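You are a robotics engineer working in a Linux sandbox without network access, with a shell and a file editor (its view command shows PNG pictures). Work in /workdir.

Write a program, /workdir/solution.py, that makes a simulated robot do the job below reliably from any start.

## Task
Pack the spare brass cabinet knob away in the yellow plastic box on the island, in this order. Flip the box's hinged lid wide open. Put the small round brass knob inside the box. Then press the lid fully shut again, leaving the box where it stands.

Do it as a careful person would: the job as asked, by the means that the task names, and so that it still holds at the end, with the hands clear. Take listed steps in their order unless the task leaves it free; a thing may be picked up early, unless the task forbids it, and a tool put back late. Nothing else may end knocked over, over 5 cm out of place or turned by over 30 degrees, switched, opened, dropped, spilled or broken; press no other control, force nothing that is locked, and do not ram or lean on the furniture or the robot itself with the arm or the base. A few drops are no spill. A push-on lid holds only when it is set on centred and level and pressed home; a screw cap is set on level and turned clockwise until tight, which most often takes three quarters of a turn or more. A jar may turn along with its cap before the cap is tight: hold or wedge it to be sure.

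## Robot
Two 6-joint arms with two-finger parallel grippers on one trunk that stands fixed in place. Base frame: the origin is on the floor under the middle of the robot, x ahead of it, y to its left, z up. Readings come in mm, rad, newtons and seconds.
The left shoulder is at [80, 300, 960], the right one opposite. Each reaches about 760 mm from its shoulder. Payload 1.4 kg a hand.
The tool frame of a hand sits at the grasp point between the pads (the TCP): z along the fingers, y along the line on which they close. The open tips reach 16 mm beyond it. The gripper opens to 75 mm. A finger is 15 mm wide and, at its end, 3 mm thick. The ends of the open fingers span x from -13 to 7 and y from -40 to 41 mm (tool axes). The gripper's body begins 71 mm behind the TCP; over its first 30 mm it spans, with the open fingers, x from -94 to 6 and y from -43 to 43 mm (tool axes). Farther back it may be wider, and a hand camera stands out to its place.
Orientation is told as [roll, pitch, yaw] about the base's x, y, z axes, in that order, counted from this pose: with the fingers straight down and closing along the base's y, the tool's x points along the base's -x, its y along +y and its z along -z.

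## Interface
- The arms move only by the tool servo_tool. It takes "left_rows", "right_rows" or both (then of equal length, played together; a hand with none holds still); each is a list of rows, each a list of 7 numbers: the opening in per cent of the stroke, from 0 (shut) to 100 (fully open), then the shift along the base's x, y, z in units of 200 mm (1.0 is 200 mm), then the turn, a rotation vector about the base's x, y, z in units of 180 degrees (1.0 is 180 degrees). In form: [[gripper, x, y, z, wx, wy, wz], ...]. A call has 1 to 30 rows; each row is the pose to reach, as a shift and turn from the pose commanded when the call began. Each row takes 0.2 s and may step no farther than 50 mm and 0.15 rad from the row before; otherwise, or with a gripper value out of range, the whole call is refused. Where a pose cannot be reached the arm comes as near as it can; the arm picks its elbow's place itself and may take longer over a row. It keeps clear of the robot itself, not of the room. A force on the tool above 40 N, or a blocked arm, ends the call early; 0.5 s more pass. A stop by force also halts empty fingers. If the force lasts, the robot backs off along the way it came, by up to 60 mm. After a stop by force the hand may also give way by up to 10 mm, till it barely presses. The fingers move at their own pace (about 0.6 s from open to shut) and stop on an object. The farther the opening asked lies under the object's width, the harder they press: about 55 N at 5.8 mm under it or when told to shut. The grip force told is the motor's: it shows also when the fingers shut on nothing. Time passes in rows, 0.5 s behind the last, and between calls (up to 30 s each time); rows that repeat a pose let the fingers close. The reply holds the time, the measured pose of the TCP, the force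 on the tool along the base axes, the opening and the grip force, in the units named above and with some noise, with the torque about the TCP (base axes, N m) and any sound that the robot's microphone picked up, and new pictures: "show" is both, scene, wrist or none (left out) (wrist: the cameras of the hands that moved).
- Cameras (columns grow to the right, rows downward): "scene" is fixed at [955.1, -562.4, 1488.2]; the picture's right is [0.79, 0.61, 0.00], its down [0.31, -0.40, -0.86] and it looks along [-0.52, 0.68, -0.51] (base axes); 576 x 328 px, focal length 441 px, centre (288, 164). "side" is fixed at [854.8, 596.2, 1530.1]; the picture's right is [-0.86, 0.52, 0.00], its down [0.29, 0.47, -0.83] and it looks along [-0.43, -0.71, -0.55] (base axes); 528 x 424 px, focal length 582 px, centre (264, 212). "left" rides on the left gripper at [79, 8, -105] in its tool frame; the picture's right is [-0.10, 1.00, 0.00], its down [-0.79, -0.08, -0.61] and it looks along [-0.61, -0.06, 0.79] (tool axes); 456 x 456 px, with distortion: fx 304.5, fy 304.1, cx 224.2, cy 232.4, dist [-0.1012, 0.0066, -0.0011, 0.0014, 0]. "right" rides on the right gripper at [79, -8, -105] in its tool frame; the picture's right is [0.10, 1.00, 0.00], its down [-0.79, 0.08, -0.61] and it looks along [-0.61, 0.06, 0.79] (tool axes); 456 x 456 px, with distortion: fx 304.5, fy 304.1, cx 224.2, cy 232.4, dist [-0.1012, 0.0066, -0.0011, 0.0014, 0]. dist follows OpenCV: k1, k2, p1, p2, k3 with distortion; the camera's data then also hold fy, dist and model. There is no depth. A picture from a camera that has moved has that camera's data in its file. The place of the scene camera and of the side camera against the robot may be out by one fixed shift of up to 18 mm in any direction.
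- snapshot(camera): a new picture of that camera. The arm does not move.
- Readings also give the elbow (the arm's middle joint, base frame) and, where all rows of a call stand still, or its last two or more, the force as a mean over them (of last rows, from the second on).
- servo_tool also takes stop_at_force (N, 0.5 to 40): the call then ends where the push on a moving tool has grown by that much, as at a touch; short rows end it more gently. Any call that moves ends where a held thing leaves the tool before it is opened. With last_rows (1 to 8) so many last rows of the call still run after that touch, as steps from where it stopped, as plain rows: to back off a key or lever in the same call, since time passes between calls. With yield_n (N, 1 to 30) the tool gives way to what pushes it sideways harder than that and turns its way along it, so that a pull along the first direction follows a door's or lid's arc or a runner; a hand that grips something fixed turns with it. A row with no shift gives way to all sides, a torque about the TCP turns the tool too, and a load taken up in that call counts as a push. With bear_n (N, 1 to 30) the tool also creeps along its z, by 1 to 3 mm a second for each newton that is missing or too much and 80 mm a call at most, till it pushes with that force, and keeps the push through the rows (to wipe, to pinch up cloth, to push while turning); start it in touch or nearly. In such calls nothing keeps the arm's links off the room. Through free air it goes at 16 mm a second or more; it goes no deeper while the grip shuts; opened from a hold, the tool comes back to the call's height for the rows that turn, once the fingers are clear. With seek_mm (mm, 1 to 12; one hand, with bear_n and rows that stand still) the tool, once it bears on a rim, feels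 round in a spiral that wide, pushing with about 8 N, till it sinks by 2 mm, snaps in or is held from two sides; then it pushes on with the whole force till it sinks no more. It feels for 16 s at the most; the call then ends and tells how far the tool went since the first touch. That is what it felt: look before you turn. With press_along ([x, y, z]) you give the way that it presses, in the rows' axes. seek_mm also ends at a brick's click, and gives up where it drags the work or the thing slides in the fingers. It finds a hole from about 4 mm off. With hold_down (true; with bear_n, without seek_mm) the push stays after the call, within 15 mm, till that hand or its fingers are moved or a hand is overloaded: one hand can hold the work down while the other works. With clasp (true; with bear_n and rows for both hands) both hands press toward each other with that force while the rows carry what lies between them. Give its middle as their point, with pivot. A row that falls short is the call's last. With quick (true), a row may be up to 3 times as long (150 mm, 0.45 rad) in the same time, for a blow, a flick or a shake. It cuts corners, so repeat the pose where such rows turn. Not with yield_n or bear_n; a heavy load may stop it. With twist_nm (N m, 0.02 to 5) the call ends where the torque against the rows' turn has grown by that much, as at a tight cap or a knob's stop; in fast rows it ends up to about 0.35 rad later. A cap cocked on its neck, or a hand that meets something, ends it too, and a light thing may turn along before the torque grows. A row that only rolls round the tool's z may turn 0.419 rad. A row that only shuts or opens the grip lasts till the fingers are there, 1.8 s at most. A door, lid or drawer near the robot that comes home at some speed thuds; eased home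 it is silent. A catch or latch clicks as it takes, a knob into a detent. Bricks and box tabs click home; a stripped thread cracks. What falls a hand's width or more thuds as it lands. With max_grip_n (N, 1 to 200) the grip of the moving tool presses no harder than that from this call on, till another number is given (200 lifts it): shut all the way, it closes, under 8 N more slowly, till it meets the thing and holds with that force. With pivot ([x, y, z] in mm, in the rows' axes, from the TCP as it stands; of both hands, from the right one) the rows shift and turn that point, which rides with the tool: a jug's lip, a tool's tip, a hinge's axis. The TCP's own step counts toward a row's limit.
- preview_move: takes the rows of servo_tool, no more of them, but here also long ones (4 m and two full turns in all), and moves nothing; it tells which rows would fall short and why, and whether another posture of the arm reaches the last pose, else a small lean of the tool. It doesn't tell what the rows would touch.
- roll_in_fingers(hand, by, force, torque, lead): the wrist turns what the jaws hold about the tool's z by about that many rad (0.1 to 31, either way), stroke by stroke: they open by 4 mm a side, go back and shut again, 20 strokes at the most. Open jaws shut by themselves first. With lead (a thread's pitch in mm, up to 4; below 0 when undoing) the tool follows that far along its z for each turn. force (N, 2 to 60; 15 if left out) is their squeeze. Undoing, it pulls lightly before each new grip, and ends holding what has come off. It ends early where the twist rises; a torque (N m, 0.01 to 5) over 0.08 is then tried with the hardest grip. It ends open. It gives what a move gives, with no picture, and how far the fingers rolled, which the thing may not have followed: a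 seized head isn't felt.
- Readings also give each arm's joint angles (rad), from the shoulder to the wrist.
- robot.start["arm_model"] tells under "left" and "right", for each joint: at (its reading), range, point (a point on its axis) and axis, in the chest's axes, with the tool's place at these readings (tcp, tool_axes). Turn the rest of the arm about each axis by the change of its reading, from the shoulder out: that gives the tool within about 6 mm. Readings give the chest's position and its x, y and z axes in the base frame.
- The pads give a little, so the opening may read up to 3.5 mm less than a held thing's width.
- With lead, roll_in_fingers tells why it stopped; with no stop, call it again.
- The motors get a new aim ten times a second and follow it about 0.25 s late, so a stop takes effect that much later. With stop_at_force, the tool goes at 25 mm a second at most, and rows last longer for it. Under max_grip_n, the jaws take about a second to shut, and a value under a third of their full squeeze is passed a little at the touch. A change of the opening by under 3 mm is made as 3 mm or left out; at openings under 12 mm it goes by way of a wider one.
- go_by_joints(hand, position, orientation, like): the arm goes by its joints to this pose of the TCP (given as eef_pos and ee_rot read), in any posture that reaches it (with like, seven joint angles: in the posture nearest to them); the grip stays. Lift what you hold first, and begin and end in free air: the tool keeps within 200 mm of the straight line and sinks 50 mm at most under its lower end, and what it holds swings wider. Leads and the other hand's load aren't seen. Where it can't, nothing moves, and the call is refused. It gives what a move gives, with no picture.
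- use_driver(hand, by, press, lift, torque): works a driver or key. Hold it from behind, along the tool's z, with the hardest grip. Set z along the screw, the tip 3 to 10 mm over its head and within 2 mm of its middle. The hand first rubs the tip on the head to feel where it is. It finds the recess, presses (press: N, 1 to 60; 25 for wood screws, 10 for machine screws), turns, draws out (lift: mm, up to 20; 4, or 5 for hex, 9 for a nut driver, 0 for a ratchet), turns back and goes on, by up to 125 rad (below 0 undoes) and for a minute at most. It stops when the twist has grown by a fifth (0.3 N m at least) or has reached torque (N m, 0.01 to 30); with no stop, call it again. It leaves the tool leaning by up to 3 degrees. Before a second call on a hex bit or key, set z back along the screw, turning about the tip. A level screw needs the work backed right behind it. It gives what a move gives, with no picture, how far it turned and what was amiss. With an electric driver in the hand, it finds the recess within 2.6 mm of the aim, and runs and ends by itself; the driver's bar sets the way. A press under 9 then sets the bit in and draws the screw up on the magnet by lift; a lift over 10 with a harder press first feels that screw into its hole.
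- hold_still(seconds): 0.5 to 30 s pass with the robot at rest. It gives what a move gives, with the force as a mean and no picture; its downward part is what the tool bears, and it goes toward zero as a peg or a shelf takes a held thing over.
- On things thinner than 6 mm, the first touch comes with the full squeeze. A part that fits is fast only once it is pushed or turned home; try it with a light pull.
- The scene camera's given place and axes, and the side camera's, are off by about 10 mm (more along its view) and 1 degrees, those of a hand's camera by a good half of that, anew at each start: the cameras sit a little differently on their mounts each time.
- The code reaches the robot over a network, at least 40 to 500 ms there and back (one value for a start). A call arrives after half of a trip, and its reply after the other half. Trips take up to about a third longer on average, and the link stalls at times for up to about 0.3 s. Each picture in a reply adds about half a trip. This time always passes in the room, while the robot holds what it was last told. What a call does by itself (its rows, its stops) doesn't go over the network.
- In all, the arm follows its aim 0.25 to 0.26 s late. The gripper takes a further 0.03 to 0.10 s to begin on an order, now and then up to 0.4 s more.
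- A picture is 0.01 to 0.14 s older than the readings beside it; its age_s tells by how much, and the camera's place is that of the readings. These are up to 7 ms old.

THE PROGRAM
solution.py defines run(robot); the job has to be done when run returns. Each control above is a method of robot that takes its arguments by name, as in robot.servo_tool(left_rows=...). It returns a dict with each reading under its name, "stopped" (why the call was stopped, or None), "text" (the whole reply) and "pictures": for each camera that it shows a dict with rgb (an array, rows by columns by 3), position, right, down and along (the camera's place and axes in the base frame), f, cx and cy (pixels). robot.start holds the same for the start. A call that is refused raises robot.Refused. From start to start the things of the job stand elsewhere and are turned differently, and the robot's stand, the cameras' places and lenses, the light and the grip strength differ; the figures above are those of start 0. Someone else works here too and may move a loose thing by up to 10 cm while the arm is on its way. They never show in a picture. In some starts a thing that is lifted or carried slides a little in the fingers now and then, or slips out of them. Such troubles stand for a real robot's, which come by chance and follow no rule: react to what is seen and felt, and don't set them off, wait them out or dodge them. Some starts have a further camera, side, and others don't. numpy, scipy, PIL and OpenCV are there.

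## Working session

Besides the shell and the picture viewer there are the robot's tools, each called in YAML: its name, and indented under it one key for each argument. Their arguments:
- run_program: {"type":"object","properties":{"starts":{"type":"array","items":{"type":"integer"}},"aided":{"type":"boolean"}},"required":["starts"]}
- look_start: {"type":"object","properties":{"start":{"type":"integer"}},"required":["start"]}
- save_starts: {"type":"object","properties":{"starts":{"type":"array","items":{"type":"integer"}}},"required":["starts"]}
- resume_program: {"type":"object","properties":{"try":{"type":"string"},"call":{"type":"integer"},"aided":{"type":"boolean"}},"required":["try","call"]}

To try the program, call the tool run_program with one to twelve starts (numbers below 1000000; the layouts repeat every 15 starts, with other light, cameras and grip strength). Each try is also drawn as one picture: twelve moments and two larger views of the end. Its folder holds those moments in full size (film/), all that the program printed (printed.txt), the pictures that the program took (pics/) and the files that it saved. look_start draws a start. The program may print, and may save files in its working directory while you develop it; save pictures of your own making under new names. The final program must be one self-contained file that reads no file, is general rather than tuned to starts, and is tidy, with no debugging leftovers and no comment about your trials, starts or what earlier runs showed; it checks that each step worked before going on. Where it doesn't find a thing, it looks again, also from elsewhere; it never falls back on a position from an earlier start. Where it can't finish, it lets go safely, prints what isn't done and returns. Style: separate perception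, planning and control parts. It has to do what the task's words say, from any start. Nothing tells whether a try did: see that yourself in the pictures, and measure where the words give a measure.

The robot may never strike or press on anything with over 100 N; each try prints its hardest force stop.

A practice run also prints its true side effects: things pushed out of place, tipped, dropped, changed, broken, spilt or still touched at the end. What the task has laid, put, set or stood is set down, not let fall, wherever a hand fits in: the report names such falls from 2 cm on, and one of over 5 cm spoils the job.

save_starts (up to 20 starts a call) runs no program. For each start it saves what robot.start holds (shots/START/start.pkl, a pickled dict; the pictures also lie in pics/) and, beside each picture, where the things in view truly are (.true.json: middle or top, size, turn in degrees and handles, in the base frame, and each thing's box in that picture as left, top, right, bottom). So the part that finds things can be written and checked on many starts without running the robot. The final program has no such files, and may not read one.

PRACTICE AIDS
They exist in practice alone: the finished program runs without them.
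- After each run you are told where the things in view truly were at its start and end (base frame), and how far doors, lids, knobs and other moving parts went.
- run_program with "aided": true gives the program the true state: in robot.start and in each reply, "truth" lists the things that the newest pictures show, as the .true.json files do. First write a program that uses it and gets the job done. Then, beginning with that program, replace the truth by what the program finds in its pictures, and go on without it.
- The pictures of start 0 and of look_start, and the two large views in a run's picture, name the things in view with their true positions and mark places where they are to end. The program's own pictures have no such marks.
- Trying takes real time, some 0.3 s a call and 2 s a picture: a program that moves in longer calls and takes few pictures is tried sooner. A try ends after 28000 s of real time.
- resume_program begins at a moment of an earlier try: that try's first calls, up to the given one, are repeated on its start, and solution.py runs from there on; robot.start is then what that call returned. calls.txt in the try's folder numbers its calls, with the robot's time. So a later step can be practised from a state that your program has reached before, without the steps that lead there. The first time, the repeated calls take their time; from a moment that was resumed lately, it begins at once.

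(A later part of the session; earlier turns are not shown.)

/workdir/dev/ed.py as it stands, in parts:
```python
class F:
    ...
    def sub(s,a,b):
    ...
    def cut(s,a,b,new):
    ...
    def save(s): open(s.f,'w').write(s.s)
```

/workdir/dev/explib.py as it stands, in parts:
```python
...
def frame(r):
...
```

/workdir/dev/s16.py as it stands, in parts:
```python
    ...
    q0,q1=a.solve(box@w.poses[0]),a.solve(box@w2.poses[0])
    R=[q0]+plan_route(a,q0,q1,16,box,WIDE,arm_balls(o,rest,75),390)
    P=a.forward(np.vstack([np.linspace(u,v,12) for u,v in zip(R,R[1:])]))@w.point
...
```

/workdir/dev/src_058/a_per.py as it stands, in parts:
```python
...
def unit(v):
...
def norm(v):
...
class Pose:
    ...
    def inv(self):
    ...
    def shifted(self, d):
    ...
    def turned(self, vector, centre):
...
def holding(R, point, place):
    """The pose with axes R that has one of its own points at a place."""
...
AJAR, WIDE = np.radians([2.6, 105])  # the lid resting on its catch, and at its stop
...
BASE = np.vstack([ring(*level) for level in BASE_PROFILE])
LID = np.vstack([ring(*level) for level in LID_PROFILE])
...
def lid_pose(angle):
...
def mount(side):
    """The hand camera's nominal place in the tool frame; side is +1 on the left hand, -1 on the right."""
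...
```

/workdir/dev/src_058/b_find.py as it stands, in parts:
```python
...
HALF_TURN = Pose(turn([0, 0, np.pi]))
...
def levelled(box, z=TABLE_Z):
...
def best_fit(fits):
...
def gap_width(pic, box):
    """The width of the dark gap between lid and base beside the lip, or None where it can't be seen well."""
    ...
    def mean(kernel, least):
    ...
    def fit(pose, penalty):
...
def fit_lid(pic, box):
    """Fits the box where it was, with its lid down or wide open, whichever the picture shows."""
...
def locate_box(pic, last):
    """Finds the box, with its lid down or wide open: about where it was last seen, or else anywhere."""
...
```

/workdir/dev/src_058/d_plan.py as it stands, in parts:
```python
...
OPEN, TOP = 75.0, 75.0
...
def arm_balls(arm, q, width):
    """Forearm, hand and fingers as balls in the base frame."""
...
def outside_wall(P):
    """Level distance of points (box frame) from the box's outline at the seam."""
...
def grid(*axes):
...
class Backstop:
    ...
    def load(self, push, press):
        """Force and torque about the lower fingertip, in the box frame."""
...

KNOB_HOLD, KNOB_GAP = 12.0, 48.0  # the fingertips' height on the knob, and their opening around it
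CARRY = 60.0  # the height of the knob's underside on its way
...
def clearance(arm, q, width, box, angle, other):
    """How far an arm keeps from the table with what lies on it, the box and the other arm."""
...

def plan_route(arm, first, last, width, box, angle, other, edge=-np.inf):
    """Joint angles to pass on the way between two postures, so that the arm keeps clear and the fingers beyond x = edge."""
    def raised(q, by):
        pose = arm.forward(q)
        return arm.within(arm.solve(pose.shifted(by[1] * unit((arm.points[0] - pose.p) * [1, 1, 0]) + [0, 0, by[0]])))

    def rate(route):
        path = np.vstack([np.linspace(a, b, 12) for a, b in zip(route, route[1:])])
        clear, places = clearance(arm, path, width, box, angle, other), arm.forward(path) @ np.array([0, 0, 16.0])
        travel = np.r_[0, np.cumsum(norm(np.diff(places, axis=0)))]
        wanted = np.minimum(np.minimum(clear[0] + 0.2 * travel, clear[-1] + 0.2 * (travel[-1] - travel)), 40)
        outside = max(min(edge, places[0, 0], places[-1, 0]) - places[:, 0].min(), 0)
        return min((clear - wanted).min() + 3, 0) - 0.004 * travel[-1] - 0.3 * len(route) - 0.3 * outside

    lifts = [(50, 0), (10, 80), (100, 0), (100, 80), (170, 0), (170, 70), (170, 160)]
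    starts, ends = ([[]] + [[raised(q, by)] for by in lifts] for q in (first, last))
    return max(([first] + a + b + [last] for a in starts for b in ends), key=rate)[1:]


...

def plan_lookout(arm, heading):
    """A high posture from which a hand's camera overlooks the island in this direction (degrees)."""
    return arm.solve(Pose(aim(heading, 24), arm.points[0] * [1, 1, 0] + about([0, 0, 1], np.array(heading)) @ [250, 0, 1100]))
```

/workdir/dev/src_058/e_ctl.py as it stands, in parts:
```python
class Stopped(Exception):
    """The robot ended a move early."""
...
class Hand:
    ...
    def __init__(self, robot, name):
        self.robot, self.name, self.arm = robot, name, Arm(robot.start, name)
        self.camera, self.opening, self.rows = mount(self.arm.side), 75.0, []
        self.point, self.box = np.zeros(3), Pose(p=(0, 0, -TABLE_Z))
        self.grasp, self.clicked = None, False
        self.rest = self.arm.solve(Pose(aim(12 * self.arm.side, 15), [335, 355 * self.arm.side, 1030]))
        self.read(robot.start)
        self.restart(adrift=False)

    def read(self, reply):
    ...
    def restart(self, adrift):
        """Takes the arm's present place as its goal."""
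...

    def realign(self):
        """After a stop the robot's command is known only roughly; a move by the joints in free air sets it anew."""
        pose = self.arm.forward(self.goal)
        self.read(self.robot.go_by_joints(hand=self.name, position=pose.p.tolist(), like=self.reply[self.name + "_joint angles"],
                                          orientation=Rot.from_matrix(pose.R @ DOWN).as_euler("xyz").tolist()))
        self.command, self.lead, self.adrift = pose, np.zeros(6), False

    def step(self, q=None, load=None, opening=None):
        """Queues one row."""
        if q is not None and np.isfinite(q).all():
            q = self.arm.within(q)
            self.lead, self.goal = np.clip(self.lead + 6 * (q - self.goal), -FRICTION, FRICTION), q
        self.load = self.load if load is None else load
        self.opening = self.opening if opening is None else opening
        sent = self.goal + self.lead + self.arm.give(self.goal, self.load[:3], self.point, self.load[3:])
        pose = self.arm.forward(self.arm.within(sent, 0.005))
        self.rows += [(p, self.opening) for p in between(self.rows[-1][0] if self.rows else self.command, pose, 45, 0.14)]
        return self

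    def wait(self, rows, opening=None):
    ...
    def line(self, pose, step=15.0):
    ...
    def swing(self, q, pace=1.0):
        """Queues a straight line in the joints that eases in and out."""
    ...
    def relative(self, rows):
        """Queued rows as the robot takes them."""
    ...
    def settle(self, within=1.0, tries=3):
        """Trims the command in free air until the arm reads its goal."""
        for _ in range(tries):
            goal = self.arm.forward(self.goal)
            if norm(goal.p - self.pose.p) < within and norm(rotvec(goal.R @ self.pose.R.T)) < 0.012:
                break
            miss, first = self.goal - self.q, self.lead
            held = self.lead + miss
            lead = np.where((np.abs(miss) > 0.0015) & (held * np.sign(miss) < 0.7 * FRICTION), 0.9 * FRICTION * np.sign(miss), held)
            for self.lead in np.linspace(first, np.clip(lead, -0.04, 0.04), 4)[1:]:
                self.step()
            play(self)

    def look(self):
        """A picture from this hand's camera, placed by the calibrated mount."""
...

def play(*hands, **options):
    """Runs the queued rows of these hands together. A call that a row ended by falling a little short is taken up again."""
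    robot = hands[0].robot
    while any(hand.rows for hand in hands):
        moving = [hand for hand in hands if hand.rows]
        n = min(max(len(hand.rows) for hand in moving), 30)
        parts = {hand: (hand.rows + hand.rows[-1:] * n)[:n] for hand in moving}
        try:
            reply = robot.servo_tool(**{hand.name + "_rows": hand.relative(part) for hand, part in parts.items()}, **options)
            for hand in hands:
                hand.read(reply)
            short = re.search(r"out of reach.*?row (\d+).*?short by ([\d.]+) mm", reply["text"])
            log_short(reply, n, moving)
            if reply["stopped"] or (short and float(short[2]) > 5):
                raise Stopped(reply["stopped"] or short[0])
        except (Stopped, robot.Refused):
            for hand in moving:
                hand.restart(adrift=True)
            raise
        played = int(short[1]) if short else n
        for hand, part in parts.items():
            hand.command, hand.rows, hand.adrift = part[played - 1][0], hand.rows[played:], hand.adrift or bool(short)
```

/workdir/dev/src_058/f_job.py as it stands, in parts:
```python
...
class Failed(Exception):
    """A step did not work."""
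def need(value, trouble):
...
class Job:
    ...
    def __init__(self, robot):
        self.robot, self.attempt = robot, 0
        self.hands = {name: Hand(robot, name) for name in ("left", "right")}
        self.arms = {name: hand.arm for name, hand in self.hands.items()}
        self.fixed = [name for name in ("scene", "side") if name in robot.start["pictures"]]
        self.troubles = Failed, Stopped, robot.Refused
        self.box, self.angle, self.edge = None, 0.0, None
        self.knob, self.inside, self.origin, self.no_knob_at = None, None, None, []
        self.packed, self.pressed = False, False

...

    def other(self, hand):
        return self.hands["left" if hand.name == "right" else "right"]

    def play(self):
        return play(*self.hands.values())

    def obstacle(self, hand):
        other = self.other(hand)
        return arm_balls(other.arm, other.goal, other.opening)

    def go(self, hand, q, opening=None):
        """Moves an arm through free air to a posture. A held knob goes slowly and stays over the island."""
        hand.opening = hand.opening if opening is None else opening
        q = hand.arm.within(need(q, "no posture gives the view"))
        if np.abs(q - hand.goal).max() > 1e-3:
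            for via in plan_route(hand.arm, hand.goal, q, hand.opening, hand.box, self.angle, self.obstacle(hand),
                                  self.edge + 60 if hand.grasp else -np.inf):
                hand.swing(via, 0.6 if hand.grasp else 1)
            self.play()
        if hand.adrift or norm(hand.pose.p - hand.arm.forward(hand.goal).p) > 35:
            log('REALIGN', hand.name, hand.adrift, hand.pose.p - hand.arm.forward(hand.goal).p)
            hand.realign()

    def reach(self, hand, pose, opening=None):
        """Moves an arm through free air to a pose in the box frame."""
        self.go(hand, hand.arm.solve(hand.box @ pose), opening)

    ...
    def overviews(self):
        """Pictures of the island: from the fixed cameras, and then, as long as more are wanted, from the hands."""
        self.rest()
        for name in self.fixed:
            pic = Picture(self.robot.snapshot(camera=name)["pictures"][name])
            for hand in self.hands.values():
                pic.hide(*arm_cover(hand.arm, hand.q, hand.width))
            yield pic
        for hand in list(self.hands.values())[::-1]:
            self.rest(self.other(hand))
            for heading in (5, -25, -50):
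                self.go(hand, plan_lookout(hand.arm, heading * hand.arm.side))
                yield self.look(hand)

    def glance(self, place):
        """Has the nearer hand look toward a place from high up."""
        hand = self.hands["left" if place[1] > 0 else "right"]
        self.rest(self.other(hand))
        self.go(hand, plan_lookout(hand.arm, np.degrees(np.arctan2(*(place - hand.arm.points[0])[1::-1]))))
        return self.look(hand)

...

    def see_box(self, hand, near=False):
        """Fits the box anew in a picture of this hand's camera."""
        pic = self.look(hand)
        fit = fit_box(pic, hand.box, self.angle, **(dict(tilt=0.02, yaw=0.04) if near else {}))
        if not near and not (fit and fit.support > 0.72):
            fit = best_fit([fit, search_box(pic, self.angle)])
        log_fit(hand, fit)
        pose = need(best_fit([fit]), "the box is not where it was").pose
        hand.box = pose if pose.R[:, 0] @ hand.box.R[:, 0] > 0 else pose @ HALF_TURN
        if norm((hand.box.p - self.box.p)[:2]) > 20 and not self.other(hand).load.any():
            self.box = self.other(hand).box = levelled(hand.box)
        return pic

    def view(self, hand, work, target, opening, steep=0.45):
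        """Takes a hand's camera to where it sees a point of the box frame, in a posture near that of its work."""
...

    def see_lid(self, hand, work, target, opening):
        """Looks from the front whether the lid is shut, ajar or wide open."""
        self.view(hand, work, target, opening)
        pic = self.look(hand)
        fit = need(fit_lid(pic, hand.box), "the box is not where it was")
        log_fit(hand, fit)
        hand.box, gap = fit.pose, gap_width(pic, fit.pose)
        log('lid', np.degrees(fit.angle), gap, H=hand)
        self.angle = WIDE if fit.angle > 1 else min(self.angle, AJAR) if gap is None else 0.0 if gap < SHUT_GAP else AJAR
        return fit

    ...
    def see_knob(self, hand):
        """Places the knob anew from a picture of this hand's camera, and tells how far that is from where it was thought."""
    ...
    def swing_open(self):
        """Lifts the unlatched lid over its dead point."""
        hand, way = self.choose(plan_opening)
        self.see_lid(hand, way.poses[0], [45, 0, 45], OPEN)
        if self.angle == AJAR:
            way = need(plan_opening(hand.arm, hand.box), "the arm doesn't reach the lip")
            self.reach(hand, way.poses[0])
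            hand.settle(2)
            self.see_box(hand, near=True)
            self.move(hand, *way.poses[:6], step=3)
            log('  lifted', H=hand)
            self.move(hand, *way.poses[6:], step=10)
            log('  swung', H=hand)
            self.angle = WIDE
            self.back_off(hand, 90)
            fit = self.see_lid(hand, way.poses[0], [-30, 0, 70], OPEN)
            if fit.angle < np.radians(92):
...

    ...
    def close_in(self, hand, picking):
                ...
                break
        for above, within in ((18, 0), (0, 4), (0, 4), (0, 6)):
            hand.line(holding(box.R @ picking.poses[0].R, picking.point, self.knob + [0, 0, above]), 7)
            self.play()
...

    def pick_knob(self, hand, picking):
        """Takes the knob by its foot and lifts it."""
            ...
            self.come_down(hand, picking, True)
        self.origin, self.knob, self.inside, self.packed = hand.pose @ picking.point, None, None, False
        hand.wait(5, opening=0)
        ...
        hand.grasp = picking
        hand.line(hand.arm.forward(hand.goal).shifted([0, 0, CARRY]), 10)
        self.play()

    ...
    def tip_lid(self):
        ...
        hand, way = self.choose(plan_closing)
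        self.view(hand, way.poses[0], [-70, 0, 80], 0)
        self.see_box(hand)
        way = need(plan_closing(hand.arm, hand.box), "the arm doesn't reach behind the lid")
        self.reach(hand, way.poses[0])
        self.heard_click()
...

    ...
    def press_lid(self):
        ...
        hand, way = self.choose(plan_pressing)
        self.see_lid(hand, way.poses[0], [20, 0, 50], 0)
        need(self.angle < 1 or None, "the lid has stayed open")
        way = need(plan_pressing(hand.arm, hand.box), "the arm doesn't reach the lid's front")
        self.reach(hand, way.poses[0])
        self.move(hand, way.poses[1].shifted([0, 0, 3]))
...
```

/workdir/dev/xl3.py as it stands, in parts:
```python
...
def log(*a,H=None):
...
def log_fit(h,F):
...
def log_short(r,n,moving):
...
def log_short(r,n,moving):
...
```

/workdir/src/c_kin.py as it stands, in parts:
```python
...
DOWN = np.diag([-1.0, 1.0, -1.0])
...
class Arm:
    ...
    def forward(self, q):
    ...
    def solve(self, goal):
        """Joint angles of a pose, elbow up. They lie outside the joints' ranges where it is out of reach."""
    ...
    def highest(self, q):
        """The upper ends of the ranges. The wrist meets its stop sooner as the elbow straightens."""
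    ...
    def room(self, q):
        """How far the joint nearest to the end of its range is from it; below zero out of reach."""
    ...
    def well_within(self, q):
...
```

```bash
cd /workdir && python - <<'EOF'
exec(open('/workdir/dev/ed.py').read())
p=F('d_plan.py')
p.sub('KNOB_HOLD, KNOB_GAP = 12.0, 48.0','KNOB_HOLD, KNOB_GAP = 14.0, 48.0')
p.cut('def plan_route(','def plan_lookout(','''def plan_route(arm, first, last, width, box, angle, other, edge=None):
    """Joint angles to pass between two postures, so that the arm keeps clear. A load also keeps low and beyond x = edge."""
    def raised(q, lift, back, nod):
        pose = arm.forward(q)
        inward = unit((arm.points[0] - pose.p) * [1, 1, 0])
        pose = pose.turned(nod * np.cross([0, 0, 1], inward), pose.p).shifted(back * inward + [0, 0, lift])
        return [arm.well_within(arm.solve(pose))]

    def rate(route):
        path = np.vstack([np.linspace(a, b, 12) for a, b in zip(route, route[1:])])
        clear, tips = clearance(arm, path, width, box, angle, other), arm.forward(path) @ np.array([0, 0, 16.0])
        travel = np.r_[0, np.cumsum(norm(np.diff(tips, axis=0)))]
        wanted = np.minimum(np.minimum(clear[0] + 0.2 * travel, clear[-1] + 0.2 * (travel[-1] - travel)), 40)
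        rating = min((clear - wanted).min() + 3, 0) - 0.004 * travel[-1] - 0.3 * len(route)
        if edge is not None:
            rating -= 0.2 * max(min(edge, tips[0, 0], tips[-1, 0]) - tips[:, 0].min(), 0) + 0.03 * tips[:, 2].max()
        return rating

    lifts = [(50, 0, 0), (10, 80, 0), (100, 0, 0), (100, 80, 0), (170, 0, 0), (170, 70, 0), (170, 160, 0)]
    if edge is not None:
        lifts = [(20, 0, 0)] + lifts[:6] + [(lift, back, nod) for lift in (100, 165) for back in (-50, 0) for nod in (0.45, 0.8)]
    starts, ends = ([[]] + [raised(q, *lift) for lift in lifts] for q in (first, last))
    return max(([first] + a + b + [last] for a in starts for b in ends), key=rate)[1:]


def plan_view(arm, work, width, box, angle, other, target, steep=0.45):
    """A posture, as like a working pose as can be, from which the hand's camera sees a point of the box frame.

    If the point belongs to the box, as much of the box as can be is in view too.
    """
    q, camera = arm.solve(work), mount(arm.side)
    change = np.stack(grid([0], [0], [0], [-0.3, 0, 0.3, 0.6, 0.9], [-0.4, 0, 0.4], [-0.8, -0.4, 0, 0.4, 0.8]), -1)
    spots = np.stack(grid([-0.3, 0, 0.3], [-0.45, -0.3, -0.15], [1]), -1)
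    spots = np.vstack([unit(spots) * d for d in (210, 250, 300, 350)])
    R = np.repeat(arm.forward(q + change).R, len(spots), 0)
    poses = holding(R, np.tile(camera @ spots, (len(change), 1)), box @ target)
    views = arm.solve(poses)
    keep = arm.room(views) > 0.05
    views, cameras = views[keep], poses[keep] @ camera
    if not len(views):
        return None
    X = cameras.inv() @ box @ np.vstack([BASE[::5], lid_pose(angle) @ LID[::8]])
    shown = ((np.abs(X[..., :2]).max(-1) < 0.7 * X[..., 2]) * np.where(X[..., 1] < 0, 1, 0.6)).mean(1)
    eye = unit(cameras.p - box @ target)
    rating = (0.15 * np.minimum(clearance(arm, views, width, box, angle, other), 35) - norm(views - q)
              + 4 * shown * (outside_wall(np.array(target)) < 0) - 0.003 * norm(cameras.p - box @ target)
              - 3 * np.maximum(steep - eye[:, 2], 0) - 3 * np.maximum(eye[:, 2] - steep - 0.4, 0))
    return views[rating.argmax()]


''')
c=F('e_ctl.py')
c.sub('self.grasp, self.clicked = None, False','self.grasp, self.clicked, self.partner = None, False, None')
c.cut('    def realign(self):','    def step(','''    def realign(self):
        """After a stop the robot's command is known only roughly; a move by the joints in free air sets it anew."""
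        pose = self.arm.forward(self.goal)
        self.read(self.robot.go_by_joints(hand=self.name, position=pose.p.tolist(), like=self.reply[self.name + "_joint angles"],
                                          orientation=Rot.from_matrix(pose.R @ DOWN).as_euler("xyz").tolist()))
        self.command, self.lead, self.adrift = pose, np.zeros(6), False
        if norm(self.pose.p - pose.p) > 25:
            self.restart(adrift=True)
            raise Stopped("the arm doesn't follow")

    def wrist_stopped(self):
        """Whether the wrist has met its stop short of its goal. If so, plans keep away from there from now on."""
        stopped = self.q[3] > 1.1 and self.goal[3] - self.q[3] > 0.04
        self.arm.wrist_loss += stopped * max(self.arm.highest(self.q)[3] - self.q[3], 0.02)
        return stopped

''')
c.sub('''            miss, first = self.goal - self.q, self.lead
''','''            if self.wrist_stopped():
                raise Stopped("the wrist is at its stop")
            miss, first = self.goal - self.q, self.lead
''')
c.sub('            play(self)\n','            play(self)\n')
c.cut('def play(',None,'''def play(hand, **options):
    """Runs the queued rows of a hand and its partner. A call that a row ended by falling a little short is taken up again."""
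    hands = hand, hand.partner
    while any(hand.rows for hand in hands):
        moving = [hand for hand in hands if hand.rows]
        n = min(max(len(hand.rows) for hand in moving), 30)
        parts = {hand: (hand.rows + hand.rows[-1:] * n)[:n] for hand in moving}
        try:
            reply = hand.robot.servo_tool(**{hand.name + "_rows": hand.relative(part) for hand, part in parts.items()}, **options)
            for hand in hands:
                hand.read(reply)
            short = re.search(r"out of reach.*?row (\\d+).*?short by ([\\d.]+) mm", reply["text"])
            log_short(reply, n, moving)
            if reply["stopped"] or (short and float(short[2]) > 5):
                raise Stopped(reply["stopped"] or short[0])
        except (Stopped, hand.robot.Refused) as stop:
            for hand in hands if re.search("limit|blocked", str(stop)) else moving:
                hand.restart(adrift=True)
            raise
        played = int(short[1]) if short else n
        for hand, part in parts.items():
            hand.command, hand.rows, hand.adrift = part[played - 1][0], hand.rows[played:], hand.adrift or bool(short)
''')
j=F('f_job.py')
j.sub('''        self.arms = {name: hand.arm for name, hand in self.hands.items()}
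''','''        self.hands["left"].partner, self.hands["right"].partner = self.hands["right"], self.hands["left"]
        self.arms = {name: hand.arm for name, hand in self.hands.items()}
''')
j.cut('    def other(self, hand):','    def obstacle','''    def play(self):
        play(self.hands["left"])

''')
import re
j.s=re.sub(r'self\.other\((\w+)\)',r'\1.partner',j.s);j.save()
j.cut('    def obstacle','    def reach(','''    def obstacle(self, hand):
        return arm_balls(hand.partner.arm, hand.partner.goal, hand.partner.opening)

    def go(self, hand, q, opening=None):
        """Moves an arm through free air to a posture. A held knob goes slowly and stays over the island."""
        hand.opening = hand.opening if opening is None else opening
        q = hand.arm.well_within(need(q, "no posture gives the view"))
        if np.abs(q - hand.goal).max() > 1e-3:
            for via in plan_route(hand.arm, hand.goal, q, hand.opening, hand.box, self.angle, self.obstacle(hand),
                                  self.edge + 120 if hand.grasp else None):
                hand.swing(via, 0.6 if hand.grasp else 1)
            self.play()
        if not hand.wrist_stopped() and (hand.adrift or norm(hand.pose.p - hand.arm.forward(hand.goal).p) > 35):
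            log('REALIGN', hand.name, hand.adrift, hand.pose.p - hand.arm.forward(hand.goal).p)
            hand.realign()

''')
j.sub('''        pic, other = hand.look(), hand.partner
''','''        pic, other = hand.look(), hand.partner
''')
j.sub('self.go(hand, plan_lookout(hand.arm, heading * hand.arm.side))','self.go(hand, plan_lookout(hand.arm, heading * hand.arm.side), OPEN)')
j.sub('[1::-1]))))\n        return self.look(hand)','[1::-1]))), OPEN)\n        return self.look(hand)')
j.sub('''        fit = need(fit_lid(pic, hand.box), "the box is not where it was")
        log_fit(hand, fit)
        hand.box, gap = fit.pose, gap_width(pic, fit.pose)
''','''        fit = need(locate_box(pic, hand.box), "the box is not where it was")
        log_fit(hand, fit)
        self.take_pose(hand, fit.pose)
        gap = gap_width(pic, hand.box)
''')
j.sub('''        pose = need(best_fit([fit]), "the box is not where it was").pose
        hand.box = pose if pose.R[:, 0] @ hand.box.R[:, 0] > 0 else pose @ HALF_TURN
        if norm((hand.box.p - self.box.p)[:2]) > 20 and not hand.partner.load.any():
            self.box = hand.partner.box = levelled(hand.box)
        return pic
''','''        self.take_pose(hand, need(best_fit([fit]), "the box is not where it was").pose)
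        return pic
''')
j.sub('''    def see_box(self, hand, near=False):''','''    def take_pose(self, hand, pose):
        """Takes over the box's pose as a hand has seen it; the other hand learns of a large change."""
        hand.box = pose if pose.R[:, 0] @ hand.box.R[:, 0] > 0 else pose @ HALF_TURN
        if norm((hand.box.p - self.box.p)[:2]) > 20 and not hand.partner.load.any():
            self.box = hand.partner.box = levelled(hand.box)

    def see_box(self, hand, near=False):''')
j.cut('        for above, within in ((18, 0)','    def pick_knob','''        for above, within, far in ((18, 6, 30), (0, 3, 15)):
            for _ in range(3):
                hand.line(holding(box.R @ picking.poses[0].R, picking.point, self.knob + [0, 0, above]), 7)
                self.play()
                hand.settle(2)
                if self.see_knob(hand) > far:
                    raise Failed("the knob has moved")
                log('  at knob', hand.pose @ picking.point - self.knob, H=hand)
                if norm(hand.pose @ picking.point - self.knob - [0, 0, above]) < within:
                    break
        return picking

    def grip(self, hand):
        """Shuts the fingers on the knob. If they have met its flared head instead of its foot, they take it a little higher."""
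        hand.wait(5, opening=0)
        self.play()
        log('  grip', hand.width, H=hand)
        if 19.5 < hand.width < 29.5:
            hand.wait(3, opening=KNOB_GAP).line(hand.arm.forward(hand.goal).shifted([0, 0, 4]), 2).wait(5, opening=0)
            self.play()
            log('  regrip', hand.width, H=hand)
        if not 8 < hand.width < 36:
            hand.wait(3, opening=KNOB_GAP)
            self.play()
            raise Failed("the fingers missed the knob")

''')
j.cut('        self.origin, self.knob, self.inside, self.packed = hand.pose','        hand.line(hand.arm.forward(hand.goal).shifted([0, 0, CARRY])','''        self.knob, self.inside, self.packed = None, None, False
        self.grip(hand)
        self.origin, hand.grasp = hand.pose @ picking.point, picking
''')
j.sub('self.view(hand, way.poses[0], [-70, 0, 80], 0)','self.view(hand, way.poses[0], [-65, 0, 80], OPEN)')
j.sub('''"the arm doesn't reach behind the lid")
        self.reach(hand, way.poses[0])''','''"the arm doesn't reach behind the lid")
        self.reach(hand, way.poses[0], 0)''')
j.sub('self.see_lid(hand, way.poses[0], [20, 0, 50], 0)','self.see_lid(hand, way.poses[0], [20, 0, 50], OPEN)')
j.sub('''"the arm doesn't reach the lid's front")
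        self.reach(hand, way.poses[0])''','''"the arm doesn't reach the lid's front")
        self.reach(hand, way.poses[0], 0)''')
j.s=j.s.replace(', OPEN)\n        if self.angle == AJAR',')\n        if self.angle == AJAR').replace('[-30, 0, 70], OPEN)','[-30, 0, 70])').replace('[20, 0, 50], OPEN)','[20, 0, 50])').replace('[45, 0, 45], OPEN)','[45, 0, 45])')
j.save()
j.sub('def see_lid(self, hand, work, target, opening):','def see_lid(self, hand, work, target):')
j.sub('''        self.view(hand, work, target, opening)
        pic = self.look(hand)''','''        self.view(hand, work, target, OPEN)
        pic = self.look(hand)''')
EOF
sed -i 's/,75),390)/,75),460)/' dev/s16.py; time python dev/s16.py; grep -n "other(\|see_lid" src/f_job.py; sh dev/mk.sh full
```

```text
0 0.19 right knob [683. -89.] in box frame [-184.   36.] vias 2 top 232 minx 579 len 483
1 1.71 right knob [ 563. -275.] in box frame [ 82. 401.] vias 1 top 80 minx 500 len 412
2 1.86 right knob [ 580. -242.] in box frame [-334.  -58.] vias 2 top 234 minx 510 len 701
3 1.52 left knob [ 545. -100.] in box frame [-237.  -81.] vias 2 top 232 minx 493 len 612
4 1.90 right knob [ 570. -206.] in box frame [-151. -159.] vias 2 top 207 minx 440 len 593
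5 1.88 right knob [ 534. -195.] in box frame [173. 106.] vias 1 top 71 minx 469 len 256
6 1.88 right knob [ 486. -128.] in box frame [-176.   84.] vias 2 top 246 minx 486 len 617
7 0.74 right knob [ 512. -326.] in box frame [-175.  391.] vias 1 top 75 minx 512 len 441
8 2.09 right knob [ 513. -233.] in box frame [231. -26.] vias 1 top 80 minx 428 len 255
9 1.71 left knob [ 437. -201.] in box frame [213. 127.] vias 1 top 80 minx 437 len 272
10 1.95 left knob [486. -77.] in box frame [ 98. 130.] vias 1 top 79 minx 480 len 183
11 1.92 right knob [ 567. -279.] in box frame [-191. -104.] vias 2 top 231 minx 516 len 575
12 1.90 right knob [ 451. -317.] in box frame [ 228. -105.] vias 1 top 80 minx 451 len 265
13 1.11 right knob [652. -89.] in box frame [-132.  125.] vias 2 top 70 minx 512 len 305
14 2.02 left knob [486. -21.] in box frame [213. 113.] vias 1 top 80 minx 486 len 264
171:    def see_lid(self, hand, work, target):
314:        self.see_lid(hand, way.poses[0], [45, 0, 45])
326:            fit = self.see_lid(hand, way.poses[0], [-30, 0, 70])
484:        self.see_lid(hand, way.poses[0], [20, 0, 50])
501:        self.see_lid(hand, way.poses[0], [45, 0, 45])
real	0m23.223s
user	0m22.539s
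sys	0m0.718s
```

run_program:
  starts: [26,27,18,19,21,23,30,32]
  aided: true

```text
start 26: the program ran to its end; ended at 292 s after 113 calls; force stops 0; side effects: none; picture: runs/059_start26/film.png
truly, at the start (base frame, mm): lunch box lid middle [517.0, -65.0, 957.0], turned to -0.0 degrees (shut 0.0, open 105.0); brass cabinet knob middle [567.0, -279.0, 903.0], turned -124.0 degrees; lunch box middle [516.0, -68.0, 911.0], turned 165.0 degrees; shelf edge with loose banding middle [710.0, 350.0, 899.0], turned 90.0 degrees; undrilled drawer front middle [740.0, -320.0, 899.0], turned 88.0 degrees
truly, at the end (base frame, mm): lunch box lid middle [515.0, -73.0, 957.0], turned to -0.0 degrees (shut 0.0, open 105.0); brass cabinet knob middle [519.0, -73.0, 907.0], turned 146.0 degrees; lunch box middle [514.0, -75.0, 912.0], turned 166.0 degrees; shelf edge with loose banding middle [710.0, 350.0, 899.0], turned 90.0 degrees; undrilled drawer front middle [740.0, -320.0, 899.0], turned 88.0 degrees
truly, parts that move: lunch box lid turns from 0 (shut) to 105 (open) degrees: -0 at the start, -0 to 105 on the way, -0 at the end
pried 17 4.48  |box 0,0,1 1d lid 2.5
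open_lid: stopped in row 6 (right hand): the held thing left the tool; the commanded pose is now the measured one
  failed  |box 0,0,1 0d lid 2.6
REALIGN right True [-1.  -1.5  1.9]
== open_lid 138.9
== pack_knob 222.7
== shut_lid 292.0
Done: the knob is in the box and the lid is latched.

start 27: the program ran to its end; ended at 440 s after 218 calls; force stops 0; side effects: lunch box was pushed out of place; picture: runs/059_start27/film.png
truly, at the start (base frame, mm): lunch box lid middle [519.0, -78.0, 957.0], turned to -0.0 degrees (shut 0.0, open 105.0); brass cabinet knob middle [451.0, -317.0, 903.0], turned 156.0 degrees; lunch box middle [519.0, -75.0, 911.0], turned 9.0 degrees; shelf edge with loose banding middle [710.0, 300.0, 899.0], turned 90.0 degrees; undrilled drawer front middle [740.0, -370.0, 899.0], turned 88.0 degrees
truly, at the end (base frame, mm): lunch box lid middle [476.0, -71.0, 957.0], turned to -0.0 degrees (shut 0.0, open 105.0); brass cabinet knob middle [451.0, -317.0, 903.0], turned 156.0 degrees; lunch box middle [474.0, -69.0, 912.0], turned 47.0 degrees; shelf edge with loose banding middle [710.0, 300.0, 899.0], turned 90.0 degrees; undrilled drawer front middle [740.0, -370.0, 899.0], turned 88.0 degrees
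truly, parts that move: lunch box lid turns from 0 (shut) to 105 (open) degrees: -0 at the start, -0 to -0 on the way, -0 at the end
pried 17 0.6  |box 0,-1,1 -1d lid -0.0
pried 21 0.59  |box -1,-1,1 -1d lid -0.0
pried 25 0.55  |box -1,-1,1 -1d lid -0.0
open_lid: the catch holds
  failed  |box -2,-1,1 -1d lid -0.0
pried 17 0.56  |box -3,3,1 -1d lid -0.0
pried 21 0.6  |box -3,4,1 -1d lid -0.0
open_lid: the box is not where it was
  failed  |box -38,5,1 41d lid -0.0
open_lid: no arm reaches the lid
  failed  |box -45,6,1 38d lid -0.0
open_lid: no arm reaches the lid
  failed  |box -45,6,1 38d lid -0.0
open_lid: no arm reaches the lid
  failed  |box -45,6,1 38d lid -0.0
open_lid: no arm reaches the lid
  failed  |box -45,6,1 38d lid -0.0
open_lid: no arm reaches the lid
  failed  |box -45,6,1 38d lid -0.0
open_lid: no arm reaches the lid
  failed  |box -45,6,1 38d lid -0.0
Not done: opening the lid, putting the knob in, shutting the lid

start 18: the program ran to its end; ended at 1010 s after 485 calls; force stops 0; side effects: none; picture: runs/059_start18/film.png
truly, at the start (base frame, mm): lunch box lid middle [493.0, 148.0, 957.0], turned to -0.0 degrees (shut 0.0, open 105.0); brass cabinet knob middle [545.0, -100.0, 903.0], turned 18.0 degrees; lunch box middle [493.0, 145.0, 911.0], turned 173.0 degrees; shelf edge with loose banding middle [710.0, 350.0, 899.0], turned 90.0 degrees; undrilled drawer front middle [740.0, -320.0, 899.0], turned 88.0 degrees
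truly, at the end (base frame, mm): lunch box lid middle [485.0, 170.0, 957.0], turned to -0.0 degrees (shut 0.0, open 105.0); brass cabinet knob middle [545.0, -100.0, 903.0], turned 18.0 degrees; lunch box middle [485.0, 167.0, 912.0], turned 172.0 degrees; shelf edge with loose banding middle [710.0, 350.0, 899.0], turned 90.0 degrees; undrilled drawer front middle [740.0, -320.0, 899.0], turned 88.0 degrees
truly, parts that move: lunch box lid turns from 0 (shut) to 105 (open) degrees: -0 at the start, -0 to -0 on the way, -0 at the end
open_lid: the catch is on the box's other side
  failed  |box 0,-2,1 1d lid -0.0
pried 17 0.23  |box 0,-1,1 0d lid -0.0
pried 21 0.28  |box 1,0,1 0d lid -0.0
pried 25 0.33  |box 1,0,1 0d lid -0.0
open_lid: the catch holds
  failed  |box 0,0,1 0d lid -0.0
pried 17 0.16  |box 1,3,1 -2d lid -0.0
pried 21 0.29  |box 1,2,1 -3d lid -0.0
pried 25 0.21  |box 2,0,1 -5d lid -0.0
open_lid: the catch holds
  failed  |box 2,1,1 -5d lid -0.0
pried 17 0.19  |box 2,2,1 -5d lid -0.0
pried 21 0.18  |box 2,2,1 -5d lid -0.0
pried 25 0.28  |box 1,5,1 -4d lid -0.0
open_lid: the catch holds
  failed  |box 0,4,1 -4d lid -0.0
pried 17 0.06  |box 1,6,1 -5d lid -0.0
pried 21 0.17  |box 0,6,1 -5d lid -0.0
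pried 25 0.09  |box 0,7,1 -5d lid -0.0
open_lid: the catch holds
  failed  |box -1,7,1 -4d lid -0.0
pried 17 0.09  |box -3,11,1 -4d lid -0.0
pried 21 0.09  |box -2,11,1 -4d lid -0.0
pried 25 0.07  |box -3,13,1 -3d lid -0.0
open_lid: the catch holds
  failed  |box -4,13,1 -3d lid -0.0
pried 17 0.18  |box -4,15,1 -4d lid -0.0
pried 21 0.08  |box -5,15,1 -3d lid -0.0
pried 25 0.09  |box -5,16,1 -3d lid -0.0
open_lid: the catch holds
  failed  |box -6,17,1 -2d lid -0.0
pried 17 0.18  |box -7,20,1 -2d lid -0.0
pried 21 0.2  |box -7,20,1 -2d lid -0.0
pried 25 0.05  |box -7,21,1 -2d lid -0.0
open_lid: the catch holds
  failed  |box -8,22,1 -1d lid -0.0
Not done: opening the lid, putting the knob in, shutting the lid

start 19: the program ran to its end; ended at 295 s after 129 calls; force stops 0; side effects: none; picture: runs/059_start19/film.png
truly, at the start (base frame, mm): lunch box lid middle [440.0, -27.0, 957.0], turned to -0.0 degrees (shut 0.0, open 105.0); brass cabinet knob middle [570.0, -206.0, 903.0], turned 2.0 degrees; lunch box middle [440.0, -30.0, 911.0], turned 170.0 degrees; shelf edge with loose banding middle [710.0, 350.0, 899.0], turned 90.0 degrees; undrilled drawer front middle [740.0, -320.0, 899.0], turned 88.0 degrees
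truly, at the end (base frame, mm): lunch box lid middle [431.0, -27.0, 957.0], turned to -0.0 degrees (shut 0.0, open 105.0); brass cabinet knob middle [416.0, -30.0, 907.0], turned -62.0 degrees; lunch box middle [430.0, -29.0, 912.0], turned 170.0 degrees; shelf edge with loose banding middle [710.0, 350.0, 899.0], turned 90.0 degrees; undrilled drawer front middle [740.0, -320.0, 899.0], turned 88.0 degrees
truly, parts that move: lunch box lid turns from 0 (shut) to 105 (open) degrees: -0 at the start, -0 to 105 on the way, -0 at the end; right pull hole mark slides from 0 (shut) to 18 (open) mm: 0 at the start, 0 to 0 on the way, 0 at the end
pried 17 0.28  |box -3,1,1 -1d lid -0.0
pried 21 3.92  |box -9,6,0 -1d lid 2.5
== open_lid 162.4
== pack_knob 228.5
== shut_lid 294.9
Done: the knob is in the box and the lid is latched.

start 21: the program ran to its end; ended at 239 s after 93 calls; force stops 0; side effects: none; picture: runs/059_start21/film.png
truly, at the start (base frame, mm): lunch box lid middle [514.0, 68.0, 957.0], turned to -0.0 degrees (shut 0.0, open 105.0); brass cabinet knob middle [486.0, -128.0, 903.0], turned 54.0 degrees; lunch box middle [515.0, 65.0, 911.0], turned -163.0 degrees; shelf edge with loose banding middle [710.0, 300.0, 899.0], turned 90.0 degrees; undrilled drawer front middle [740.0, -370.0, 899.0], turned 88.0 degrees
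truly, at the end (base frame, mm): lunch box lid middle [511.0, 68.0, 957.0], turned to -0.0 degrees (shut 0.0, open 105.0); brass cabinet knob middle [509.0, 64.0, 907.0], turned -10.0 degrees; lunch box middle [512.0, 66.0, 912.0], turned -163.0 degrees; shelf edge with loose banding middle [710.0, 300.0, 899.0], turned 90.0 degrees; undrilled drawer front middle [740.0, -370.0, 899.0], turned 88.0 degrees
truly, parts that move: lunch box lid turns from 0 (shut) to 105 (open) degrees: -0 at the start, -0 to 105 on the way, -0 at the end
pried 17 3.55  |box -4,5,1 0d lid 2.3
== open_lid 107.7
== pack_knob 179.3
== shut_lid 238.8
Done: the knob is in the box and the lid is latched.

start 23: the program ran to its end; ended at 274 s after 129 calls; force stops 1, the hardest at 40 N; side effects: none; picture: runs/059_start23/film.png
truly, at the start (base frame, mm): lunch box lid middle [455.0, -11.0, 957.0], turned to -0.0 degrees (shut 0.0, open 105.0); brass cabinet knob middle [513.0, -233.0, 903.0], turned 25.0 degrees; lunch box middle [454.0, -8.0, 911.0], turned 21.0 degrees; shelf edge with loose banding middle [710.0, 350.0, 899.0], turned 90.0 degrees; undrilled drawer front middle [740.0, -320.0, 899.0], turned 88.0 degrees
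truly, at the end (base frame, mm): lunch box lid middle [458.0, -17.0, 957.0], turned to -0.0 degrees (shut 0.0, open 105.0); brass cabinet knob middle [467.0, -10.0, 907.0], turned 41.0 degrees; lunch box middle [457.0, -15.0, 911.0], turned 23.0 degrees; shelf edge with loose banding middle [710.0, 350.0, 899.0], turned 90.0 degrees; undrilled drawer front middle [740.0, -320.0, 899.0], turned 88.0 degrees
truly, parts that move: lunch box lid turns from 0 (shut) to 105 (open) degrees: -0 at the start, -0 to 105 on the way, -0 at the end
open_lid: stopped in row 6 (left hand): the held thing left the tool; the commanded pose is now the measured one
  failed  |box 0,-5,1 0d lid 2.6
REALIGN left False [ 11.5 -12.5  48.8]
REALIGN right True [-3.5  0.6 -2.9]
== open_lid 120.0
pack_knob: the knob has moved
  failed  |box 3,-6,1 2d lid 105.0
== pack_knob 191.5
shut_lid: the lid has stayed open
  failed  |box 3,-6,1 2d lid 2.6
shut_lid: stopped in row 10 (right hand): the force on the tool passed its limit at 40 N (the readings are from after the stop); the commanded pose is
  failed  |box 3,-7,1 2d lid -0.0 heard: click
REALIGN right True [-6.5 -3.2 -2.9]
REALIGN left True [-0.9 -0.  -1.1]
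== shut_lid 273.6
Done: the knob is in the box and the lid is latched.

start 30: the program ran to its end; ended at 264 s after 135 calls; force stops 0; side effects: none; picture: runs/059_start30/film.png
truly, at the start (base frame, mm): lunch box lid middle [599.0, 82.0, 957.0], turned to -0.0 degrees (shut 0.0, open 105.0); brass cabinet knob middle [683.0, -89.0, 903.0], turned 7.0 degrees; lunch box middle [601.0, 80.0, 911.0], turned -143.0 degrees; shelf edge with loose banding middle [810.0, 350.0, 899.0], turned 90.0 degrees; undrilled drawer front middle [840.0, -320.0, 899.0], turned 88.0 degrees
truly, at the end (base frame, mm): lunch box lid middle [672.0, -12.0, 1000.0], turned to 105.0 degrees (shut 0.0, open 105.0); brass cabinet knob middle [683.0, -89.0, 903.0], turned 7.0 degrees; lunch box middle [604.0, 77.0, 912.0], turned -143.0 degrees
truly, parts that move: lunch box lid turns from 0 (shut) to 105 (open) degrees: -0 at the start, -0 to 105 on the way, 105 at the end
relay -inf -inf None
pried 17 3.35  |box 0,0,1 0d lid 2.4
== open_lid 132.4
relay -inf -inf None
pack_knob: no arm reaches the knob while the lid is open
  failed  |box 3,-3,1 0d lid 105.0
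relay -inf -inf None
pack_knob: no arm reaches the knob while the lid is open
  failed  |box 3,-3,1 0d lid 105.0
relay -inf -inf None
pack_knob: no arm reaches the knob while the lid is open
  failed  |box 3,-3,1 0d lid 105.0
relay -inf -inf None
pack_knob: no arm reaches the knob while the lid is open
  failed  |box 3,-3,1 0d lid 105.0
relay -inf -inf None
pack_knob: no arm reaches the knob while the lid is open
  failed  |box 3,-3,1 0d lid 105.0
relay -inf -inf None
pack_knob: no arm reaches the knob while the lid is open
  failed  |box 3,-3,1 0d lid 105.0
relay -inf -inf None
pack_knob: no arm reaches the knob while the lid is open
  failed  |box 3,-3,1 0d lid 105.0
relay -inf -inf None
pack_knob: no arm reaches the knob while the lid is open
  failed  |box 3,-3,1 0d lid 105.0
Not done: putting the knob in, shutting the lid

start 32: the program ran to its end; ended at 285 s after 148 calls; force stops 0; side effects: none; picture: runs/059_start32/film.png
truly, at the start (base frame, mm): lunch box lid middle [510.0, 93.0, 957.0], turned to -0.0 degrees (shut 0.0, open 105.0); brass cabinet knob middle [580.0, -242.0, 903.0], turned 169.0 degrees; lunch box middle [510.0, 90.0, 911.0], turned -178.0 degrees; shelf edge with loose banding middle [710.0, 250.0, 899.0], turned 90.0 degrees; undrilled drawer front middle [740.0, -420.0, 899.0], turned 88.0 degrees
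truly, at the end (base frame, mm): lunch box lid middle [507.0, 91.0, 957.0], turned to -0.0 degrees (shut 0.0, open 105.0); brass cabinet knob middle [484.0, 84.0, 907.0], turned -179.0 degrees; lunch box middle [507.0, 88.0, 912.0], turned -179.0 degrees; shelf edge with loose banding middle [710.0, 250.0, 899.0], turned 90.0 degrees; undrilled drawer front middle [740.0, -420.0, 899.0], turned 88.0 degrees
truly, parts that move: lunch box lid turns from 0 (shut) to 105 (open) degrees: -0 at the start, -0 to 105 on the way, -0 at the end
pried 17 4.03  |box -2,5,1 -1d lid 2.5
== open_lid 92.4
pack_knob: stopped in row 5 (right hand): the held thing left the tool; the commanded pose is now the measured one
  failed  |box -2,-2,1 -1d lid 105.0
REALIGN right True [-1.   0.9  0.7]
relay -inf -inf None
pack_knob: no arm reaches the knob while the lid is open
  failed  |box -2,-2,1 -1d lid 105.0
pack_knob: the arm doesn't reach the knob
  failed  |box -2,-2,1 -1d lid 105.0
== pack_knob 225.6
== shut_lid 285.0
Done: the knob is in the box and the lid is latched.
```

```bash
cd /workdir && head -32 runs/059_start18/log.txt | cut -c1-130; echo; head -42 runs/059_start27/log.txt | cut -c1-130; echo; grep -v "miss\|pinned" runs/059_start30/log.txt | head -24 | cut -c1-130
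```

```text
edges [np.float64(328.0), np.float64(322.0)]
== get_ready 2.3
box [ 3.  11.3] 179.73 0.95 82 0.05 0.0
box [-0.8  7. ] -178.88 0.85 139 0.0 0.0
== find_box 8.6
  peaks [(0.43, array([556., -74., 890.]))]
  closer [556. -74. 890.] [ 527.5 -106.8  873.2]
== ready_knob 16.4
unlatch right -1 49.0 9.0 room 0.23 spare 86 lead 45 gap 37 w 44.0 skew 0 
pinned [ 2.2 -0.4 -3.5]  |box 0,-2,1 1d lid -0.0
open_lid: the catch is on the box's other side
  failed  |box 0,-2,1 1d lid -0.0
box [ 1.9 10.3] -0.69 0.98 85 -0.22 0.0
box [-0.3  5.8] 0.95 0.84 147 0.0 0.0
plan_opening left r 1.90 room 0.33 spare 55 clear 38 low 48 tilt 66 z [-
lid 0.0 0.18  |box 0,-2,1 1d lid -0.0
unlatch left 1 49.0 9.0 room 0.63 spare 100 lead 48 gap 40 w 44.0 skew 0
pinned [ 0.  -0.8 -4.2]  |box 0,-1,1 1d lid -0.0
  miss [ 0.7  1.4 -1.7]  |box 0,-1,1 0d lid -0.0
pried 17 0.23  |box 0,-1,1 0d lid -0.0
  miss [ 0.7  1.2 -2.1]  |box 0,-1,1 0d lid -0.0
pried 21 0.28  |box 1,0,1 0d lid -0.0
  miss [ 0.5 -0.4 -0.9]  |box 1,0,1 0d lid -0.0
pried 25 0.33  |box 1,0,1 0d lid -0.0
open_lid: the catch holds
  failed  |box 0,0,1 0d lid -0.0
box [ 3.1 11. ] -0.18 0.97 85 -0.06 0.0
box [-1.2  5.9] 0.95 0.84 148 0.0 0.0
plan_opening left r 1.90 room 0.26 spare 48 clear 38 low 48 tilt 66 z [-
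lid 0.0 0.37  |box 0,0,1 0d lid -0.0
unlatch left 1 49.0 10.5 room 0.55 spare 77 lead 50 gap 43 w 44.0 skew 0 
pinned [ 1.6 -1.  -4. ]  |box 1,3,1 -1d lid -0.0

edges [np.float64(334.0), np.float64(354.0)]
== get_ready 2.1
box [-28.  -17.9] 179.77 0.96 82 0.02 0.0
box [13.4  9.9] 178.06 0.9 115 0.0 0.0
== find_box 8.6
  peaks [(0.45, array([ 428., -336.,  890.])), (0.25, array([668., 558., 890.]))]
  closer [ 428. -336.  890.] [ 465.7 -321.7  912.4]
== ready_knob 15.2
unlatch left 1 49.0 9.0 room 0.42 spare 77 lead 57 gap 33 w 44.0 skew 0 
pinned [ 2.5  1.6 -3.8]  |box 0,0,1 -1d lid -0.0
  miss [-0.7 -0.7  4. ]  |box 0,1,1 -1d lid -0.0
  miss [-0.7 -2.5  3.8]  |box 0,1,1 -1d lid -0.0
  miss [-0.2  1.5  0.7]  |box 0,1,1 -1d lid -0.0
pried 17 0.6  |box 0,-1,1 -1d lid -0.0
  miss [-1.  -3.2  5.4]  |box 0,-1,1 -1d lid -0.0
  miss [-0.   1.7 -0.4]  |box 0,-1,1 -1d lid -0.0
pried 21 0.59  |box -1,-1,1 -1d lid -0.0
  miss [-0.7 -2.   4. ]  |box -1,-1,1 -1d lid -0.0
  miss [-0.   1.7 -0.7]  |box -1,-1,1 -1d lid -0.0
pried 25 0.55  |box -1,-1,1 -1d lid -0.0
open_lid: the catch holds
  failed  |box -2,-1,1 -1d lid -0.0
box [-27.2 -17.3] -179.72 0.96 82 0.1 0.0
box [13.5 10.8] 178.84 0.9 116 0.0 0.0
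plan_opening left r 1.78 room 0.25 spare 35 clear 33 low 45 tilt 68 z [-
lid 0.0 0.6  |box -2,-1,1 -1d lid -0.0
unlatch left 1 49.0 9.0 room 0.32 spare 60 lead 52 gap 32 w 44.0 skew 0 
pinned [ 0.8 -0.9 -3.8]  |box -2,3,1 -1d lid -0.0
  miss [-1.   0.6  5.6]  |box -2,3,1 -1d lid -0.0
  miss [-0.4 -3.5  2.4]  |box -2,3,1 -1d lid -0.0
  miss [ 0.4 -1.9 -3.2]  |box -2,3,1 -1d lid -0.0
  miss [-0.3  1.3  1.9]  |box -2,3,1 -1d lid -0.0
pried 17 0.56  |box -3,3,1 -1d lid -0.0
  miss [-0.9 -2.   4.9]  |box -3,3,1 -1d lid -0.0
  miss [ 0.   1.3 -0.5]  |box -3,3,1 -1d lid -0.0
pried 21 0.6  |box -3,4,1 -1d lid -0.0
  miss [-0.7 -2.9  4.2]  |box -3,4,1 -1d lid -0.0
  miss [-0.3 -0.   0.7]  |box -3,4,1 -1d lid -0.0
  fit l 0.06 12 [-17.8   2.  -18.2] [ 0.  -0.2  0.1] 0.0
open_lid: the box is not where it was
  failed  |box -38,5,1 41d lid -0.0
box [-27.7 -17.9] 0.11 0.98 81 -0.19 0.0

edges [np.float64(408.0), np.float64(416.0)]
== get_ready 2.1
box [ -3.8 -10. ] 2.19 0.92 72 0.15 0.0
box [ 5.3 -3.3] 0.4 0.93 98 -0.08 0.0
== find_box 8.0
  peaks [(0.4, array([ 688., -104.,  890.])), (0.06, array([766., -86., 890.]))]
  closer [ 688. -104.  890.] [726.  -64.  893.2]
relay -inf -inf None
== ready_knob 15.1
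unlatch left 1 49.0 9.0 room 0.55 spare 49 lead 130 gap 55 w 44.0 skew 0
pried 17 3.35  |box 0,0,1 0d lid 2.4
plan_opening left r 1.82 room 0.24 spare 31 clear 37 low 43 tilt 70 z [-
lid 0.0 3.92  |box 0,1,1 0d lid 2.6
  lifted  |box 3,-2,1 0d lid 9.5
  swung  |box 3,-3,1 0d lid 105.0
lid 103.26 0.01  |box 3,-3,1 0d lid 105.0
== open_lid 132.4
  closer [726.  -64.  893.2] [722.3 -64.3 893.6]
relay -inf -inf None
pack_knob: no arm reaches the knob while the lid is open
  failed  |box 3,-3,1 0d lid 105.0
box [ -4.2 -10.3] 1.77 0.94 48 0.29 1.83
box [ 6.8 -1.8] -0.39 0.81 63 0.06 1.83
  peaks [(0.55, array([ 686., -100.,  890.])), (0.07, array([766., -86., 890.]))]
```

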